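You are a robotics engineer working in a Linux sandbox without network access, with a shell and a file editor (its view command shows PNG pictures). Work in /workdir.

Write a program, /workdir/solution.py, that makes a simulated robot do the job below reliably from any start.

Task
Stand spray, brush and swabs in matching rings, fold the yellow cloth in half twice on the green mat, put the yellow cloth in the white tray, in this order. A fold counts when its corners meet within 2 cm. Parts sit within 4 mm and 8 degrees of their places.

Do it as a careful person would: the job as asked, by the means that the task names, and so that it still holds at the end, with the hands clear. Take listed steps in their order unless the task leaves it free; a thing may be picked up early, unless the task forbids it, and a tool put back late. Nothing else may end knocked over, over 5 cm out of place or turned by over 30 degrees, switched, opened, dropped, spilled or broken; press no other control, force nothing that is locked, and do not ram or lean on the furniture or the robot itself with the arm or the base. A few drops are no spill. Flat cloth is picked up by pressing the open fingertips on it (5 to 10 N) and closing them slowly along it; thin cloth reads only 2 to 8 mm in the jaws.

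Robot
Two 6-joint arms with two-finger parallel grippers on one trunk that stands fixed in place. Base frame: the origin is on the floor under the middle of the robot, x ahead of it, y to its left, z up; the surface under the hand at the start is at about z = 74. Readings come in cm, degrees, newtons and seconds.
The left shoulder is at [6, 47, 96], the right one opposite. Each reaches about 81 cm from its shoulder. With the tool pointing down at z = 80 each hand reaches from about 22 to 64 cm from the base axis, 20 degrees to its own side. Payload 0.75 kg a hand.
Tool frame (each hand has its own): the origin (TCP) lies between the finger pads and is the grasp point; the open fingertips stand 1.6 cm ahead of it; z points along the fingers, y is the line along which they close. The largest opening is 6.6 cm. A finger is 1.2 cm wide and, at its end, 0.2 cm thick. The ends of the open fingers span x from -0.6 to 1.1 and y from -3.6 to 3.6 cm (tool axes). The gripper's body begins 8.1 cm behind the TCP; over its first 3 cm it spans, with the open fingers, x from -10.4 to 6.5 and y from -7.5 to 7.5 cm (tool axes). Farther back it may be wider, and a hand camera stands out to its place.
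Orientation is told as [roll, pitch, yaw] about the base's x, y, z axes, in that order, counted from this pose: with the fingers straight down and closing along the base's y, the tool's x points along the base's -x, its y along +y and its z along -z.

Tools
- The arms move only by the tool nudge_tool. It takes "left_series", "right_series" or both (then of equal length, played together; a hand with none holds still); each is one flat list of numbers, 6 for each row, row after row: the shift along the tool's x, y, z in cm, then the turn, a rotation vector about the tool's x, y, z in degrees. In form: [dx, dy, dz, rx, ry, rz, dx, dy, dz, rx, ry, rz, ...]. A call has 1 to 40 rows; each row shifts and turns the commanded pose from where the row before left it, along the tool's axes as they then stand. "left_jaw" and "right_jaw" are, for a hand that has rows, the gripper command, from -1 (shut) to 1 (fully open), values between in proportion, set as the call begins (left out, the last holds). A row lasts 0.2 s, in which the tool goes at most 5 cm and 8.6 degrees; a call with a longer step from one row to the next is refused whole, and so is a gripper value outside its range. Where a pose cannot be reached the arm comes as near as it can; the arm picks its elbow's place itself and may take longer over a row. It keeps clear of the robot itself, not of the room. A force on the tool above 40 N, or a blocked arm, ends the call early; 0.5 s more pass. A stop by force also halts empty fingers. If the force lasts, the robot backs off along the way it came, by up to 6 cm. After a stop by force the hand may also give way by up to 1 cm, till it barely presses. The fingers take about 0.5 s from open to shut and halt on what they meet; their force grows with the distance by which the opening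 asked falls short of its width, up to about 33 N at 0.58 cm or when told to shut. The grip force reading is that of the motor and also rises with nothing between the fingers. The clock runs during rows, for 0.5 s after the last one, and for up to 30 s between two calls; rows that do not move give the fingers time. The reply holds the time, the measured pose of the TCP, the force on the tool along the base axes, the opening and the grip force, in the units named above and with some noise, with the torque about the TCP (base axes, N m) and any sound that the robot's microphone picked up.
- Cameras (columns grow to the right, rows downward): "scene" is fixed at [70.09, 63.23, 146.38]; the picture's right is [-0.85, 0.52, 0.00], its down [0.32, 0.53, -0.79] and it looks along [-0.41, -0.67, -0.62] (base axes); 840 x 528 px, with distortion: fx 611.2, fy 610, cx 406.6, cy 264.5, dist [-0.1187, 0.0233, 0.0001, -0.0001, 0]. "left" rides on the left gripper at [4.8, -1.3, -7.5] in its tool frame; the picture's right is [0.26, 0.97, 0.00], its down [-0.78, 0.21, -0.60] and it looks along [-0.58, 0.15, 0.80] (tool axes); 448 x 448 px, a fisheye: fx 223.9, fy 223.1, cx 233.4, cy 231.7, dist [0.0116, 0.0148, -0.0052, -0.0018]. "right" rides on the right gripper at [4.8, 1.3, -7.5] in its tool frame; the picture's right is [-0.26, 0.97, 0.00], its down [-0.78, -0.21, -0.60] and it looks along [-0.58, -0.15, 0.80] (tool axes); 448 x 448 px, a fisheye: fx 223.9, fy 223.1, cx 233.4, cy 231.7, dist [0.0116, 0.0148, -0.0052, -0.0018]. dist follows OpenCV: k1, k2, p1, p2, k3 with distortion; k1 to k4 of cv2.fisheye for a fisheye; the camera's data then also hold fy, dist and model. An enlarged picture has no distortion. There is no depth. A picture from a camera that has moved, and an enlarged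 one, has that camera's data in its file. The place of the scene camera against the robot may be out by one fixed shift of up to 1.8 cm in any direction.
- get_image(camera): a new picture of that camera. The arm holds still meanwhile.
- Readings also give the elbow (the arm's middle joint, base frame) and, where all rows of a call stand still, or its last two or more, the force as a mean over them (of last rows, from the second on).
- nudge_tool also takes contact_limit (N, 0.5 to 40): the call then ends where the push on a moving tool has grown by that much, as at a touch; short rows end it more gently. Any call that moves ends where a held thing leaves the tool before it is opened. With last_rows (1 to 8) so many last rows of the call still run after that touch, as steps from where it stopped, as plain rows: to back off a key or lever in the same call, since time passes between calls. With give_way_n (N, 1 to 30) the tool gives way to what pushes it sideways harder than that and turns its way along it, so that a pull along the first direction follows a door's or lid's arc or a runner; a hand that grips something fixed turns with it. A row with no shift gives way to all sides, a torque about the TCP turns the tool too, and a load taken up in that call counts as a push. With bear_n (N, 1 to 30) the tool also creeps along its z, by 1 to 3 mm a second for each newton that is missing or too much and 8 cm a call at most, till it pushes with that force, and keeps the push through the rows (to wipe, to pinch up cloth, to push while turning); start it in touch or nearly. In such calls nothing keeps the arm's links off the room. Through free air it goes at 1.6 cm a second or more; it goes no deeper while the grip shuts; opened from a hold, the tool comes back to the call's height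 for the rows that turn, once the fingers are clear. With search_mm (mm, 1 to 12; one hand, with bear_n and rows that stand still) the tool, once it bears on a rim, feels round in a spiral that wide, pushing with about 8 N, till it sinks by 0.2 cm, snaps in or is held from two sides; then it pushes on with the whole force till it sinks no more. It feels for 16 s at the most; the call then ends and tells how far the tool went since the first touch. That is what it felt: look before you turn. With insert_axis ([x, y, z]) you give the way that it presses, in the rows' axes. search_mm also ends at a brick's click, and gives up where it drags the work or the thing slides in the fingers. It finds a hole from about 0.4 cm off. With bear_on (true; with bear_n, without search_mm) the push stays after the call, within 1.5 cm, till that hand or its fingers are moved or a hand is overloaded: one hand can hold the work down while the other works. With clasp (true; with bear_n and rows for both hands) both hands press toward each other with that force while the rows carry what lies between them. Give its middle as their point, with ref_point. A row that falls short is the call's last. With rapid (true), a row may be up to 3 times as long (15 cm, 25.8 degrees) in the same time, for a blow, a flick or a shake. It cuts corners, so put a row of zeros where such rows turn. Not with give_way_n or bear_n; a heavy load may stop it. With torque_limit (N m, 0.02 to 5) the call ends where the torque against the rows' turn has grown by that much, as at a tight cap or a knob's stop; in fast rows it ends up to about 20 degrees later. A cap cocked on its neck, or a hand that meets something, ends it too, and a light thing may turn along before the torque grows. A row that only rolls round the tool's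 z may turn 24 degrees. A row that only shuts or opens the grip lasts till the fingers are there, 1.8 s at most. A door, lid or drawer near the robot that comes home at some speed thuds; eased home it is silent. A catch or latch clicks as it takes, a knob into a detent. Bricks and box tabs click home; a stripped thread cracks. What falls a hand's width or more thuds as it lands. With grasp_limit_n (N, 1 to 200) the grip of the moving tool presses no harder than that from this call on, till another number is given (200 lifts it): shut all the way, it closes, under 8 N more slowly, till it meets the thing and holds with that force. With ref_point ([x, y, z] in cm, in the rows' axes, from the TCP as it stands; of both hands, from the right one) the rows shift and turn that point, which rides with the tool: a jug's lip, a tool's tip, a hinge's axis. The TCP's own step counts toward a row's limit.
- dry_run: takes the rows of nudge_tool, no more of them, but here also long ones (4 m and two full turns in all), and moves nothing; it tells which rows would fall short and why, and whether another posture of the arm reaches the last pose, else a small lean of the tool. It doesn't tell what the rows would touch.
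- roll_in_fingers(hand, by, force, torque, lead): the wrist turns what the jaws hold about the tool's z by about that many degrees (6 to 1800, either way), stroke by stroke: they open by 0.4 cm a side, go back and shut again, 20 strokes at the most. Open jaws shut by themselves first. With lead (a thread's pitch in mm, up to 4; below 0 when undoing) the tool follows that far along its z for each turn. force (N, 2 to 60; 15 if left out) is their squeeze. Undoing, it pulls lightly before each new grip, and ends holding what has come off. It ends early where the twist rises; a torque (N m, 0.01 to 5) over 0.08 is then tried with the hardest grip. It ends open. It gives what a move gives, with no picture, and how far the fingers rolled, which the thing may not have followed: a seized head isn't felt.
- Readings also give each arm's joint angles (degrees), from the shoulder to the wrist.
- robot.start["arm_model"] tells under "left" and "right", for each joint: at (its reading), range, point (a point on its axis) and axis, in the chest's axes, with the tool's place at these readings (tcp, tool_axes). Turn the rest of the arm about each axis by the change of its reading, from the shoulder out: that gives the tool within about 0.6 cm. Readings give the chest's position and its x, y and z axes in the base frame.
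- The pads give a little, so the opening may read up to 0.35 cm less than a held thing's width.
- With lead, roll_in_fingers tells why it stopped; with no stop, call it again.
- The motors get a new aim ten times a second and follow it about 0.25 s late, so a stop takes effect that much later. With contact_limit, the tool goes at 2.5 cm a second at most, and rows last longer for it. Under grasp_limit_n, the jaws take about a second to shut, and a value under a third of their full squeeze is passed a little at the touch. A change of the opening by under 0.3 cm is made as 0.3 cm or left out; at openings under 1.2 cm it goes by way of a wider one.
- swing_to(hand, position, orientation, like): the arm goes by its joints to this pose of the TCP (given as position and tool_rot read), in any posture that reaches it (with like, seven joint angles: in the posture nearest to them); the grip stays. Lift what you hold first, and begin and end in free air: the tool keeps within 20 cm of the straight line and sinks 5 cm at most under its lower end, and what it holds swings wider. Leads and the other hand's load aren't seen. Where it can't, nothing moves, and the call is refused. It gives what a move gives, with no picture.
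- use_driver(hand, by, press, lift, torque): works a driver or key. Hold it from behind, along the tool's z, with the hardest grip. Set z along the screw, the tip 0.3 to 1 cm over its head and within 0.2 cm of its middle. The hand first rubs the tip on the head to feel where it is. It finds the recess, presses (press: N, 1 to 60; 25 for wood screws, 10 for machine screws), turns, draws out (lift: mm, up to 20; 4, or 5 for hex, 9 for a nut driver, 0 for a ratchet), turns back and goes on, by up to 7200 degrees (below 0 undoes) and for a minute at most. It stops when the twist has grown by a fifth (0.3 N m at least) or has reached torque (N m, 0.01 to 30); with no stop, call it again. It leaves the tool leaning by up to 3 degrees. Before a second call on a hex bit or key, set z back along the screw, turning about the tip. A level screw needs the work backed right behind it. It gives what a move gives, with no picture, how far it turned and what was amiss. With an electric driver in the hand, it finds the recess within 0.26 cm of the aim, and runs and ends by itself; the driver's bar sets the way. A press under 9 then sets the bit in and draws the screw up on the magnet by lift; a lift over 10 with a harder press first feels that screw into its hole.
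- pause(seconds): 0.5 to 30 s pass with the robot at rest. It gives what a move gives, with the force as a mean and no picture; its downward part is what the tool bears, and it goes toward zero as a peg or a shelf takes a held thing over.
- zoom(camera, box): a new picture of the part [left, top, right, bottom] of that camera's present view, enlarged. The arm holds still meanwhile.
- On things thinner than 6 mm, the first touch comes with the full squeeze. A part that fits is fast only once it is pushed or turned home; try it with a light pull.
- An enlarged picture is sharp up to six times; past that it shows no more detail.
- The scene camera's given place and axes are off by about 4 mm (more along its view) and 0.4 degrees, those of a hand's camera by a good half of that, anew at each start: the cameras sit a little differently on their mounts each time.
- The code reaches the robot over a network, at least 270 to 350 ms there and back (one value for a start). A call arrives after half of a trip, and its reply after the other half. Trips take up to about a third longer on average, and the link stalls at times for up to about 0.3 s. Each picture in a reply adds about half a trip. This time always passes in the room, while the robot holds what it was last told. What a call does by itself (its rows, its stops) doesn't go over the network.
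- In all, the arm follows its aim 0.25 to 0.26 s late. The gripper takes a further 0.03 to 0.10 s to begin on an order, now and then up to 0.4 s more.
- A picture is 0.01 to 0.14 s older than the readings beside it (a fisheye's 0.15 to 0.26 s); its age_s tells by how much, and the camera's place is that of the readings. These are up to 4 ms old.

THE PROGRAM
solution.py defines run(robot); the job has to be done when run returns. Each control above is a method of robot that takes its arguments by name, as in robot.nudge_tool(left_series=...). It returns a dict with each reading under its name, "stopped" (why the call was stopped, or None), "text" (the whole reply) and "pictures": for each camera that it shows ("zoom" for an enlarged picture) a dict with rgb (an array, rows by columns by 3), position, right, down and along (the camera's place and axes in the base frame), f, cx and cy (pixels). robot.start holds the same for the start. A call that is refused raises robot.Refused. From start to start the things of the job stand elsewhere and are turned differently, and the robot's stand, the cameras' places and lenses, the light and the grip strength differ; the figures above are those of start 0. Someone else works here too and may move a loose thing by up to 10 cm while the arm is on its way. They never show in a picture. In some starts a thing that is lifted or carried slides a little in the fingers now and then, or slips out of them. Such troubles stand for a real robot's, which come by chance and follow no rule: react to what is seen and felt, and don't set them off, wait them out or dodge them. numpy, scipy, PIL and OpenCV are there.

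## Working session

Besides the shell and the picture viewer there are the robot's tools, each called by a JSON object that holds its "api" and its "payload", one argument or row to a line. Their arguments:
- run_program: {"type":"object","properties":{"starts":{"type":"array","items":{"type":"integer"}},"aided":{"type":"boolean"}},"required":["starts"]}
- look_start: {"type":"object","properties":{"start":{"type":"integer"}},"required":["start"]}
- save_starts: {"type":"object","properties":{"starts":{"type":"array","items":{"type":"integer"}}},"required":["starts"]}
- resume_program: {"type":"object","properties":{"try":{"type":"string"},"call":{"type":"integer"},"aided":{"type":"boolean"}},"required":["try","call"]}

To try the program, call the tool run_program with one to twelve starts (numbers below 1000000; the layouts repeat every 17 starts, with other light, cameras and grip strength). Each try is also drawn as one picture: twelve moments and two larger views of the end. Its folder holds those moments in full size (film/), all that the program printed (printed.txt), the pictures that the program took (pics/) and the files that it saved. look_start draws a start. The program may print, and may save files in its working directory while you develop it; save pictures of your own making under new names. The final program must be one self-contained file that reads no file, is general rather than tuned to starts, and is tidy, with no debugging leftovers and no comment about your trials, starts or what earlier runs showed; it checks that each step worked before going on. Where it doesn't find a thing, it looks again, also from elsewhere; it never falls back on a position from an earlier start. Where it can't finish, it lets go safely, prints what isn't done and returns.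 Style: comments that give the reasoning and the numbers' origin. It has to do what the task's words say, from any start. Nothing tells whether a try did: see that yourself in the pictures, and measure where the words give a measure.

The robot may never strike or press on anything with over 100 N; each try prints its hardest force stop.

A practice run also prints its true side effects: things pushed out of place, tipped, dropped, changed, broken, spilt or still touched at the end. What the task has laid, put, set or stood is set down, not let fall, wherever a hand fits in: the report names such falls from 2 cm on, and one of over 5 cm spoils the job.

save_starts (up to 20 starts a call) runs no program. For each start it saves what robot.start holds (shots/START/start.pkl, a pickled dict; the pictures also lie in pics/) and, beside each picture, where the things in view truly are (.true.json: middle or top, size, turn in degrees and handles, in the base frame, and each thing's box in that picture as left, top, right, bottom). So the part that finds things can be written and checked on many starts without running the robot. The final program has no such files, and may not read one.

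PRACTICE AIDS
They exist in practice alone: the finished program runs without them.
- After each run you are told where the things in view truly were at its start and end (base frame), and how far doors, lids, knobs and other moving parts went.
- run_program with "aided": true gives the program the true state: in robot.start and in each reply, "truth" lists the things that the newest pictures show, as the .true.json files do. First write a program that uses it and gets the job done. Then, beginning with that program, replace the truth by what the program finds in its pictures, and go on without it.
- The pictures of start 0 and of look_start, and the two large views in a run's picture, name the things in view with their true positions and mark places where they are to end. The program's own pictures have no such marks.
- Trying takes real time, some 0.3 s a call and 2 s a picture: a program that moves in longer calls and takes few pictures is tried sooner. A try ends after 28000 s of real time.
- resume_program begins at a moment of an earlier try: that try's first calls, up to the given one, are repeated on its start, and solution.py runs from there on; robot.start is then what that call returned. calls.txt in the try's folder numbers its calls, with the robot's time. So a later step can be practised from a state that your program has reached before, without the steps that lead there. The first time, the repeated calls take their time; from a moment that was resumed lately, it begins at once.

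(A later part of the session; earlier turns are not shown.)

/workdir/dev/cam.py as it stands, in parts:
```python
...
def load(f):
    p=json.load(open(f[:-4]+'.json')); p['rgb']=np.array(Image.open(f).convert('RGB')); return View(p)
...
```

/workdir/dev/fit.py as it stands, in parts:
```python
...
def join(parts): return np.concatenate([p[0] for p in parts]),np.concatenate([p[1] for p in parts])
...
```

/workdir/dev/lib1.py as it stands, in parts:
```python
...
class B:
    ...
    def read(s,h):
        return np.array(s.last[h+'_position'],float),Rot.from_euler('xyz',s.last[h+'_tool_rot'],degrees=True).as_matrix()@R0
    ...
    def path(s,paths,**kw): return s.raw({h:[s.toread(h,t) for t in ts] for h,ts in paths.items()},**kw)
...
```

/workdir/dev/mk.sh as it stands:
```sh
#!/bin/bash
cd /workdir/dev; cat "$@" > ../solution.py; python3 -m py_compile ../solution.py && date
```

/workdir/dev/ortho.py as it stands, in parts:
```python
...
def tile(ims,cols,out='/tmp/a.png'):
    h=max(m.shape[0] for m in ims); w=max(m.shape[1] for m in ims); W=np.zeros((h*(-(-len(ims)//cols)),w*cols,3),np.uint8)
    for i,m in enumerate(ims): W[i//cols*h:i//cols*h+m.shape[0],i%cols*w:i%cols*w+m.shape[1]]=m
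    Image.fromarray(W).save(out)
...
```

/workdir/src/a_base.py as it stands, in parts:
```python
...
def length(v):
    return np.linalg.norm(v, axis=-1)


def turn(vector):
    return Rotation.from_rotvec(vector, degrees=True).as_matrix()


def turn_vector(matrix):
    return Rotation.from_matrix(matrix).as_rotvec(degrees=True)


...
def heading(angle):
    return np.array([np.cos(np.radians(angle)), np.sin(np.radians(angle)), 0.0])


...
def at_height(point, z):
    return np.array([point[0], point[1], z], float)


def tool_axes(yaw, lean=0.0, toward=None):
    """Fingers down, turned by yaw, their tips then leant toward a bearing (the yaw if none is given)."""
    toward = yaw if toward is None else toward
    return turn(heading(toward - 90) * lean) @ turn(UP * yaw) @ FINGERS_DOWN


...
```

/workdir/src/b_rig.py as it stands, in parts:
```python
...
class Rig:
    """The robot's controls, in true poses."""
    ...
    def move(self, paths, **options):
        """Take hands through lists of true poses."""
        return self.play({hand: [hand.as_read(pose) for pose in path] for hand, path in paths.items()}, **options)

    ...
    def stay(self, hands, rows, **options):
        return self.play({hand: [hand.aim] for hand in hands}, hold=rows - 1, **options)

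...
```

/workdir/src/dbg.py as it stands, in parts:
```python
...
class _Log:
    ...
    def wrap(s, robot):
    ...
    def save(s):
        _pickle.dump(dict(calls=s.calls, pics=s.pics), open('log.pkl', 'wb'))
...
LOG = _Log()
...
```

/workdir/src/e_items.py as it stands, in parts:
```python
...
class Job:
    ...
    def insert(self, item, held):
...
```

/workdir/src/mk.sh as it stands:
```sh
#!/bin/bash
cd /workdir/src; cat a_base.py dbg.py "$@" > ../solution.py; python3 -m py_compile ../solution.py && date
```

View /workdir/runs/010_start5/film.png

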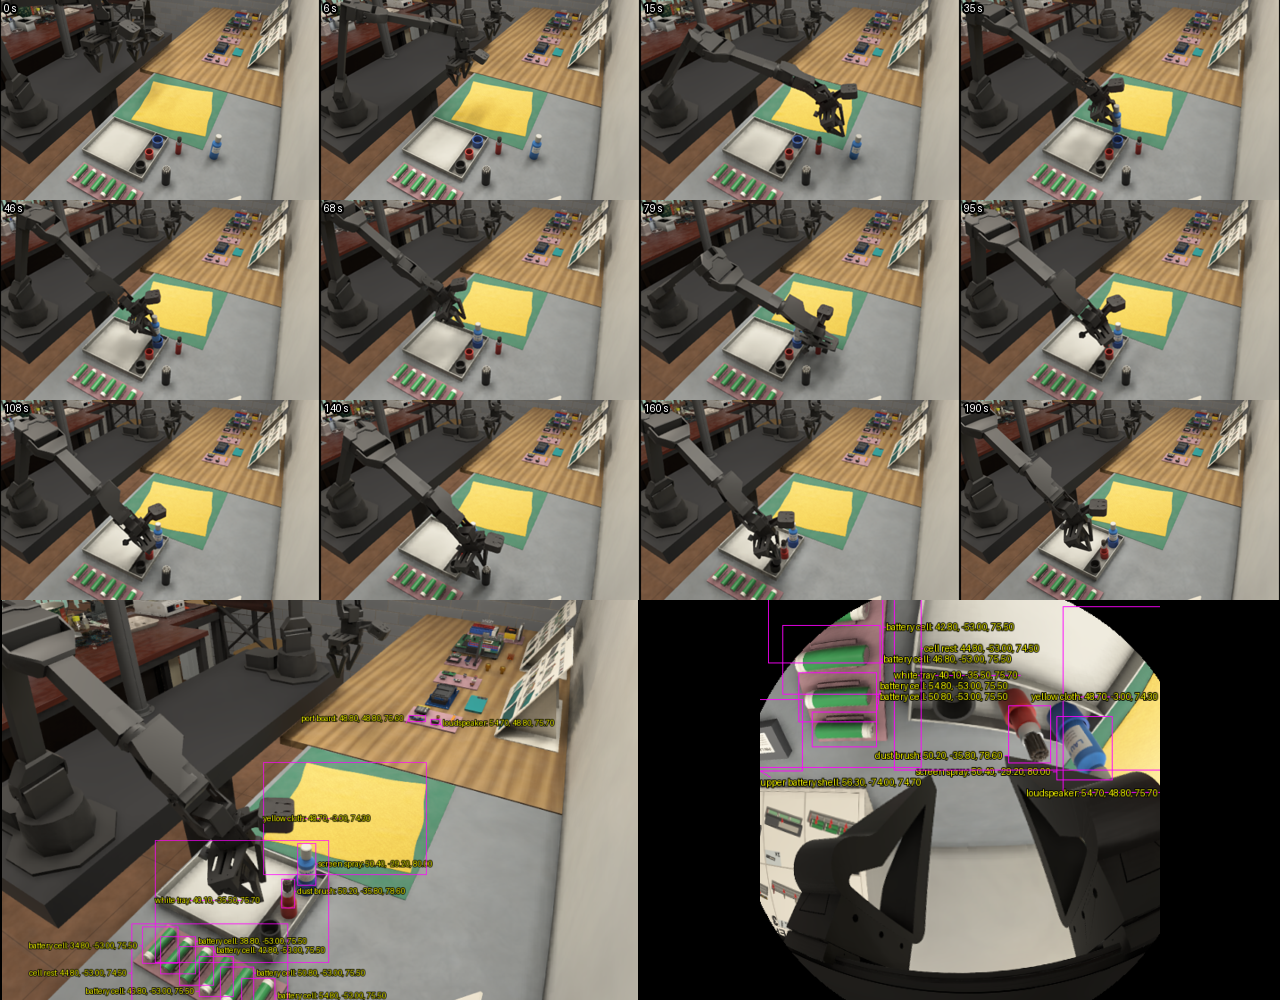

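```bash
cd /workdir/runs/010_start5; python3 - <<'E'
import glob,sys,pickle,numpy as np
sys.path.insert(0,'/workdir/dev')
from PIL import Image
from ortho import tile
f=sorted(glob.glob('dbg*png')); print(len(f))
pick=[x for x in f if int(x.split('_')[1]) in (9,17,22,23,25,26,27,28,38,39,64,67,68,69,76,77,104,105,106,117)]
tile([np.array(Image.open(x)) for x in pick],6)
L=pickle.load(open('log.pkl','rb'))
np.set_printoptions(precision=2,suppress=True,linewidth=200)
for c in L['calls']:
    if c['n'] in (24,29,30,33,42,43,47,48,70,81,85,86): r=c['right']; print(c['n'],r['joints'],r['read'][0],r['aim'][0]-r['read'][0],r['F'],r['gap'])
E
```

```text
49
24 [ 22.7  17.4   0.  114.3 -10.3  12.5  13. ] [ 51.31 -28.84  86.79] [0.04 0.05 1.2 ] [5.8, 1.7, -2.8] 3.07
29 [ 23.1  20.6   0.  117.  -54.1   4.2  56.8] [ 51.7  -28.79  84.57] [-0.53 -0.09 -1.3 ] [1.3, 1.1, 0.3] 3.07
30 [ 23.2  20.9   0.  117.5 -67.4   3.6  69.8] [ 51.53 -28.76  84.21] [-0.8  -0.19 -2.04] [-0.3, 0.5, -0.2] 3.07
33 [  23.2   22.7    0.   118.1 -105.8    3.3  108.2] [ 51.39 -28.73  82.92] [-0.7  -0.49 -2.03] [0.2, -0.7, -0.7] 3.07
42 [  22.4   24.2    0.   118.4 -144.5    4.5  146.4] [ 51.68 -29.15  82.07] [-0.6  -0.38 -2.58] [-3.5, -1.1, 11.7] 3.07
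43 [  23.5   24.7    0.   117.4 -135.2    4.5  137.5] [ 51.84 -28.24  82.11] [-0.76 -1.29 -2.62] [-6.4, 1.2, 9.2] 3.07
47 [  23.    25.5    0.   117.3 -135.9    4.1  137.7] [ 51.8  -28.67  81.37] [0.04 0.43 0.74] [-1.7, -1.6, 2.0] 4.38
48 [ 23.7  11.2   0.  127.5 -57.9   4.   59.6] [ 46.84 -30.4   86.24] [-0.    0.47  1.88] [4.1, 1.0, -2.5] 4.35
70 [  5.4  28.5   0.  103.3  36.   38.1 -77.9] [ 52.1  -35.38  81.65] [-0.06  0.43  0.38] [1.1, 0.5, 2.4] 2.06
81 [  5.7  31.7   0.  103.9  41.1  34.  -83.2] [ 52.44 -34.99  79.25] [0.1  0.53 1.91] [0.6, 1.1, 13.1] 2.03
85 [  5.4  31.7   0.  103.9  40.6  33.9 -83. ] [ 52.49 -35.3   79.22] [-0.05  0.31  0.03] [3.7, -0.2, 6.6] 3.39
86 [  1.4  22.3   0.  107.6  34.3  42.5 -79.5] [ 49.83 -38.32  84.23] [0.68 0.18 2.11] [5.7, 0.5, -2.9] 3.45
```

View /tmp/a.png

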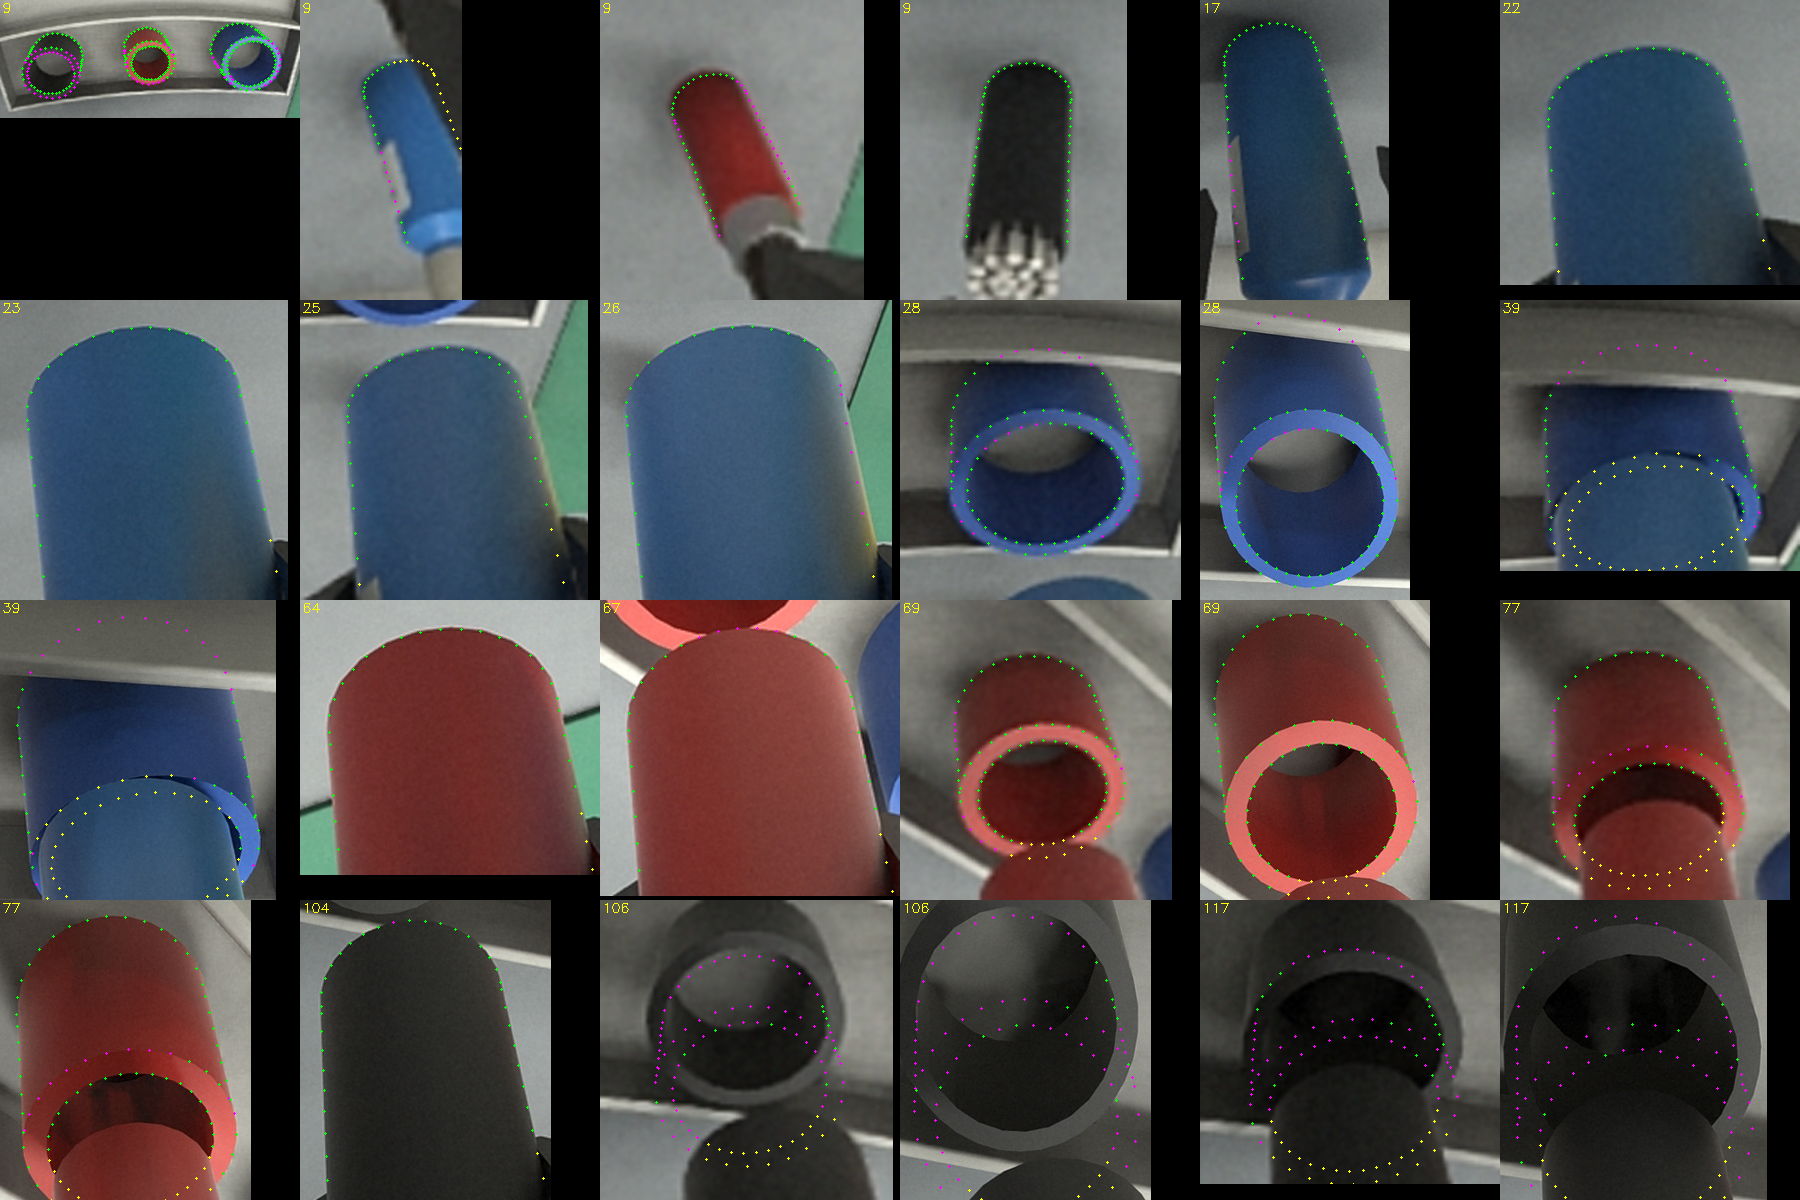

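```bash
cd /workdir/src; cat > x_lag.py <<'E'
def run(robot):
    robot = LOG.wrap(robot)
    try:
        rig = Rig(robot); rng = np.random.default_rng(1)
        for place in range(6):
            base = {}
            for h in rig.hands:
                r = rng.uniform(40, 62); a = -h.side * rng.uniform(5, 35); lean = rng.uniform(0, 20) + max(r - 54, 0) * 3
                base[h] = at_height(h.shoulder + heading(a) * r, 91), tool_axes(a + rng.uniform(-40, 40), lean, a)
            rig.move({h: [base[h]] for h in rig.hands}, step=4, hold=1)
            for k in range(10):
                s = rng.choice([.5, 1.2, 2.5]); 
                rig.move({h: [(base[h][0] + rng.uniform(-s, s, 3), turn(rng.uniform(-s, s, 3)) @ base[h][1])] for h in rig.hands}, step=rng.choice([.7, 2.]), hold=1)
                if k == 5: rig.stay(rig.hands, 5)
    finally: LOG.save()
E
./mk.sh b_rig.py x_lag.py
```

```text
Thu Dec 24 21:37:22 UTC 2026
```

{"api": "run_program", "payload": {
  "starts": [0,2,4]
}}

```text
start 0: the program ran to its end; ended at 125 s after 72 calls; force stops 0; side effects: none; picture: runs/011_start0/film.png
truly, at the start (base frame, cm): screen spray middle [61.4, -45.0, 79.6], turned 40.0 degrees; dust brush middle [69.0, -16.5, 78.2], turned 88.0 degrees; swab tube middle [67.9, -31.0, 78.0], turned -88.0 degrees; yellow cloth middle [46.0, 7.0, 74.3], its own corners [[27.6, 22.0, 74.3], [31.1, -10.2, 74.3], [63.3, -7.4, 74.3], [59.8, 24.8, 74.3]], 100% lying open; green mat top [47.3, 8.0, 74.2], turned 90.0 degrees; white tray top [39.1, -25.0, 74.4], turned 90.0 degrees; battery cell middle [34.8, -43.0, 75.5], turned -90.0 degrees; battery cell middle [38.8, -43.0, 75.5], turned 90.0 degrees; white tray middle [41.8, -25.0, 75.7],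 turned -90.0 degrees; battery cell middle [42.8, -43.0, 75.5], turned 90.0 degrees; battery cell middle [46.8, -43.0, 75.5], turned -90.0 degrees; cell rest middle [44.8, -43.0, 74.5], turned -90.0 degrees; battery cell middle [50.8, -43.0, 75.5], turned -90.0 degrees; battery cell middle [54.8, -43.0, 75.5], turned 90.0 degrees; lower battery shell middle [44.8, -64.0, 74.6], turned -90.0 degrees
truly, at the end (base frame, cm): screen spray middle [61.4, -45.0, 79.6], turned 40.0 degrees; dust brush middle [69.0, -16.5, 78.2], turned 88.0 degrees; swab tube middle [67.9, -31.0, 78.0], turned -88.0 degrees; yellow cloth middle [46.0, 7.0, 74.3], its own corners [[27.6, 22.0, 74.3], [31.1, -10.2, 74.3], [63.3, -7.4, 74.3], [59.8, 24.8, 74.3]], 100% lying open; green mat top [47.3, 8.0, 74.2], turned 90.0 degrees; white tray top [39.1, -25.0, 74.4], turned 90.0 degrees; white tray middle [41.8, -25.0, 75.7], turned -90.0 degrees; battery cell middle [42.8, -43.0, 75.5], turned 90.0 degrees; battery cell middle [46.8, -43.0, 75.5], turned -90.0 degrees; battery cell middle [38.8, -43.0, 75.5], turned 90.0 degrees; cell rest middle [44.8, -43.0, 74.5], turned -90.0 degrees; battery cell middle [50.8, -43.0, 75.5], turned -90.0 degrees; battery cell middle [34.8, -43.0, 75.5], turned -90.0 degrees; battery cell middle [54.8, -43.0, 75.5], turned 90.0 degrees; port board middle [48.8, 58.8, 75.6], turned -90.0 degrees; module rest middle [53.3, 63.0, 74.7], turned -90.0 degrees

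start 2: the program ran to its end; ended at 123 s after 72 calls; force stops 0; side effects: none; picture: runs/011_start2/film.png
truly, at the start (base frame, cm): screen spray middle [71.4, -23.9, 79.6], turned 0.0 degrees; dust brush middle [58.7, -35.9, 78.2], turned -178.0 degrees; swab tube middle [58.8, -26.3, 78.0], turned -145.0 degrees; yellow cloth middle [50.5, -1.5, 74.3], its own corners [[31.9, 13.1, 74.3], [35.9, -18.9, 74.3], [68.0, -15.5, 74.3], [64.0, 16.5, 74.3]], 100% lying open; green mat top [47.3, -2.0, 74.2], turned 90.0 degrees; white tray top [39.1, -35.0, 74.4], turned 90.0 degrees; white tray middle [41.8, -35.0, 75.7], turned -90.0 degrees; battery cell middle [42.8, -53.0, 75.5], turned 90.0 degrees; battery cell middle [46.8, -53.0, 75.5], turned -90.0 degrees; battery cell middle [38.8, -53.0, 75.5], turned 90.0 degrees; battery cell middle [50.8, -53.0, 75.5], turned -90.0 degrees; cell rest middle [44.8, -53.0, 74.5], turned -90.0 degrees; battery cell middle [34.8, -53.0, 75.5], turned -90.0 degrees; battery cell middle [54.8, -53.0, 75.5], turned 90.0 degrees
truly, at the end (base frame, cm): screen spray middle [71.4, -23.9, 79.6], turned 0.0 degrees; dust brush middle [58.7, -35.9, 78.2], turned -178.0 degrees; swab tube middle [58.8, -26.3, 78.0], turned -145.0 degrees; yellow cloth middle [50.5, -1.5, 74.3], its own corners [[31.9, 13.1, 74.3], [35.9, -18.9, 74.3], [68.0, -15.5, 74.3], [64.0, 16.5, 74.3]], 100% lying open; green mat top [47.3, -2.0, 74.2], turned 90.0 degrees; white tray top [39.1, -35.0, 74.4], turned 90.0 degrees; white tray middle [41.8, -35.0, 75.7], turned -90.0 degrees; battery cell middle [42.8, -53.0, 75.5], turned 90.0 degrees; module rest middle [53.3, 53.0, 74.7], turned -90.0 degrees; battery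 cell middle [46.8, -53.0, 75.5], turned -90.0 degrees; battery cell middle [38.8, -53.0, 75.5], turned 90.0 degrees; cell rest middle [44.8, -53.0, 74.5], turned -90.0 degrees; battery cell middle [50.8, -53.0, 75.5], turned -90.0 degrees; battery cell middle [34.8, -53.0, 75.5], turned -90.0 degrees; battery cell middle [54.8, -53.0, 75.5], turned 90.0 degrees

start 4: the program ran to its end; ended at 124 s after 72 calls; force stops 0; side effects: none; picture: runs/011_start4/film.png
truly, at the start (base frame, cm): screen spray middle [63.7, -40.5, 79.6], turned -136.0 degrees; dust brush middle [59.7, -25.6, 78.2], turned -145.0 degrees; swab tube middle [68.8, -22.5, 78.0], turned -136.0 degrees; yellow cloth middle [47.5, 6.2, 74.3], its own corners [[29.7, 21.9, 74.3], [32.0, -10.4, 74.3], [64.2, -8.8, 74.3], [62.0, 23.4, 74.3]], 100% lying open; green mat top [47.3, 3.0, 74.2], turned 90.0 degrees; white tray top [39.1, -30.0, 74.4], turned 90.0 degrees; minus contact middle [35.6, -88.1, 75.5], turned -90.0 degrees; bridge contact middle [42.2, -88.1, 75.5], turned -90.0 degrees; lower battery shell middle [44.8, -69.0, 74.6], turned -90.0 degrees; contact rest middle [44.8, -90.5, 74.5], turned -90.0 degrees; battery cell middle [34.8, -48.0, 75.5], turned -90.0 degrees; upper battery shell middle [56.3, -69.0, 74.7], turned -90.0 degrees; battery cell middle [38.8, -48.0, 75.5], turned 90.0 degrees; battery cell middle [42.8, -48.0, 75.5], turned 90.0 degrees; white tray middle [41.8, -30.0, 75.7], turned -90.0 degrees; cell rest middle [44.8, -48.0, 74.5], turned -90.0 degrees
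truly, at the end (base frame, cm): screen spray middle [63.7, -40.5, 79.6], turned -136.0 degrees; dust brush middle [59.7, -25.6, 78.2], turned -145.0 degrees; swab tube middle [68.8, -22.5, 78.0], turned -136.0 degrees; yellow cloth middle [47.5, 6.2, 74.3], its own corners [[29.7, 21.9, 74.3], [32.0, -10.4, 74.3], [64.2, -8.8, 74.3], [62.0, 23.4, 74.3]], 100% lying open; green mat top [47.3, 3.0, 74.2], turned 90.0 degrees; white tray top [39.1, -30.0, 74.4], turned 90.0 degrees; white tray middle [41.8, -30.0, 75.7], turned -90.0 degrees; battery cell middle [42.8, -48.0, 75.5], turned 90.0 degrees; battery cell middle [46.8, -48.0, 75.5], turned -90.0 degrees; battery cell middle [38.8, -48.0, 75.5], turned 90.0 degrees; cell rest middle [44.8, -48.0, 74.5], turned -90.0 degrees; battery cell middle [50.8, -48.0, 75.5], turned -90.0 degrees; battery cell middle [34.8, -48.0, 75.5], turned -90.0 degrees; battery cell middle [54.8, -48.0, 75.5], turned 90.0 degrees; port board middle [48.8, 53.8, 75.6], turned -90.0 degrees; loudspeaker middle [54.7, 53.8, 75.7], turned -90.0 degrees
```

```bash
cd /workdir/dev; cat > t10.py <<'E'
import pickle
exec(open('/workdir/src/a_base.py').read())
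from PIL import Image
np.set_printoptions(precision=2,suppress=True,linewidth=200)
W=np.full((6*150,6*260,3),255,np.uint8)
for si,s in enumerate((0,2,4)):
  L=pickle.load(open(f'/workdir/runs/011_start{s}/log.pkl','rb'))['calls']
  for hi,h in enumerate(('left','right')):
    lag=[];dq=[];Ji=[];r=[]
    for a,b in zip(L,L[1:]):
        a,b=a[h],b[h]; J=b['J']; 
        if length(b['read'][0]-a['read'][0])>8: continue
        lag.append(np.linalg.solve(J,np.r_[b['aim'][0]-b['read'][0],turn_vector(b['aim'][1]@b['read'][1].T)]))
        dq.append(np.linalg.solve(J,np.r_[b['read'][0]-a['read'][0],turn_vector(b['read'][1]@a['read'][1].T)])); Ji.append(np.linalg.inv(J)); r.append(abs(J[2,1]))
    lag,dq,Ji,r=map(np.array,(lag,dq,Ji,r))
    o=[]
    for j in range(6):
        k=np.abs(dq[:,j])>.3; A=np.c_[np.ones(k.sum()),np.sign(dq[k,j]),(r[k]-.85),(r[k]-.85)*np.sign(dq[k,j])]; c=np.linalg.lstsq(A,lag[k,j],rcond=None)[0]
        o.append('%5.2f %4.2f(%5.1f %4.1f)±%.2f'%(*c,(A@c-lag[k,j]).std()))
        x0=(si*2+hi)*260+130; y0=j*150+75
        cv2.line(W,(x0-120,y0),(x0+120,y0),(200,200,200)); cv2.line(W,(x0,y0-70),(x0,y0+70),(200,200,200))
        for d,l,rr in zip(dq[:,j],lag[:,j],r): cv2.circle(W,(int(x0+np.clip(d*35,-120,120)),int(y0-np.clip((l-c[0])*40,-72,72))),2,(int(np.clip((rr-.7)*700,0,255)),0,int(255-np.clip((rr-.7)*700,0,255))),-1)
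    print(s,h[0],' | '.join(o))
Image.fromarray(W).save('/tmp/a.png')
E
python3 t10.py
```

```text
0 l  0.23 0.17( -0.4  0.1)±0.10 | -0.49 1.09( -1.6  0.9)±0.19 | -0.32 0.45(  0.5 -0.3)±0.27 | -1.12 0.17(  1.7 -0.2)±0.30 |  0.13 0.28( -0.6 -0.2)±0.25 |  0.67 0.14( -2.3  0.3)±0.32
0 r  0.08 0.12(  0.2  0.2)±0.08 | -0.67 1.15( -2.4  0.7)±0.13 | -0.01 0.52(  0.4  0.0)±0.23 | -0.47 0.16( -1.8  0.2)±0.18 | -0.15 0.24( -0.4 -0.1)±0.22 |  0.21 0.20(  1.0  0.0)±0.21
2 l  0.20 0.13( -0.4 -0.0)±0.10 | -0.57 1.15( -1.6  1.2)±0.15 | -0.18 0.43(  0.6  0.3)±0.22 | -1.14 0.17(  1.9  0.1)±0.37 |  0.09 0.20( -0.6 -0.2)±0.21 |  0.60 0.11( -2.0  0.6)±0.33
2 r  0.02 0.13(  0.2 -0.1)±0.12 | -0.48 1.07( -2.0  0.7)±0.12 |  0.07 0.45(  0.5  0.3)±0.24 | -0.17 0.12( -1.9 -0.0)±0.24 | -0.15 0.33( -0.9  0.1)±0.22 |  0.05 0.15(  1.0 -0.2)±0.23
4 l  0.21 0.17( -0.4 -0.0)±0.12 | -0.36 1.15( -1.7  0.6)±0.23 | -0.29 0.50(  0.5 -0.6)±0.40 | -1.01 0.07(  1.3  0.3)±0.31 |  0.13 0.18( -0.1 -0.5)±0.32 |  0.56 0.17( -1.5  0.2)±0.29
4 r -0.09 0.15(  0.4 -0.2)±0.13 | -1.06 1.04( -0.8  0.4)±0.15 | -0.15 0.44(  0.6 -0.2)±0.22 |  1.08 0.13( -0.1 -0.6)±0.22 | -0.19 0.26( -0.2 -0.5)±0.23 | -0.55 0.12(  0.4 -0.6)±0.26
```

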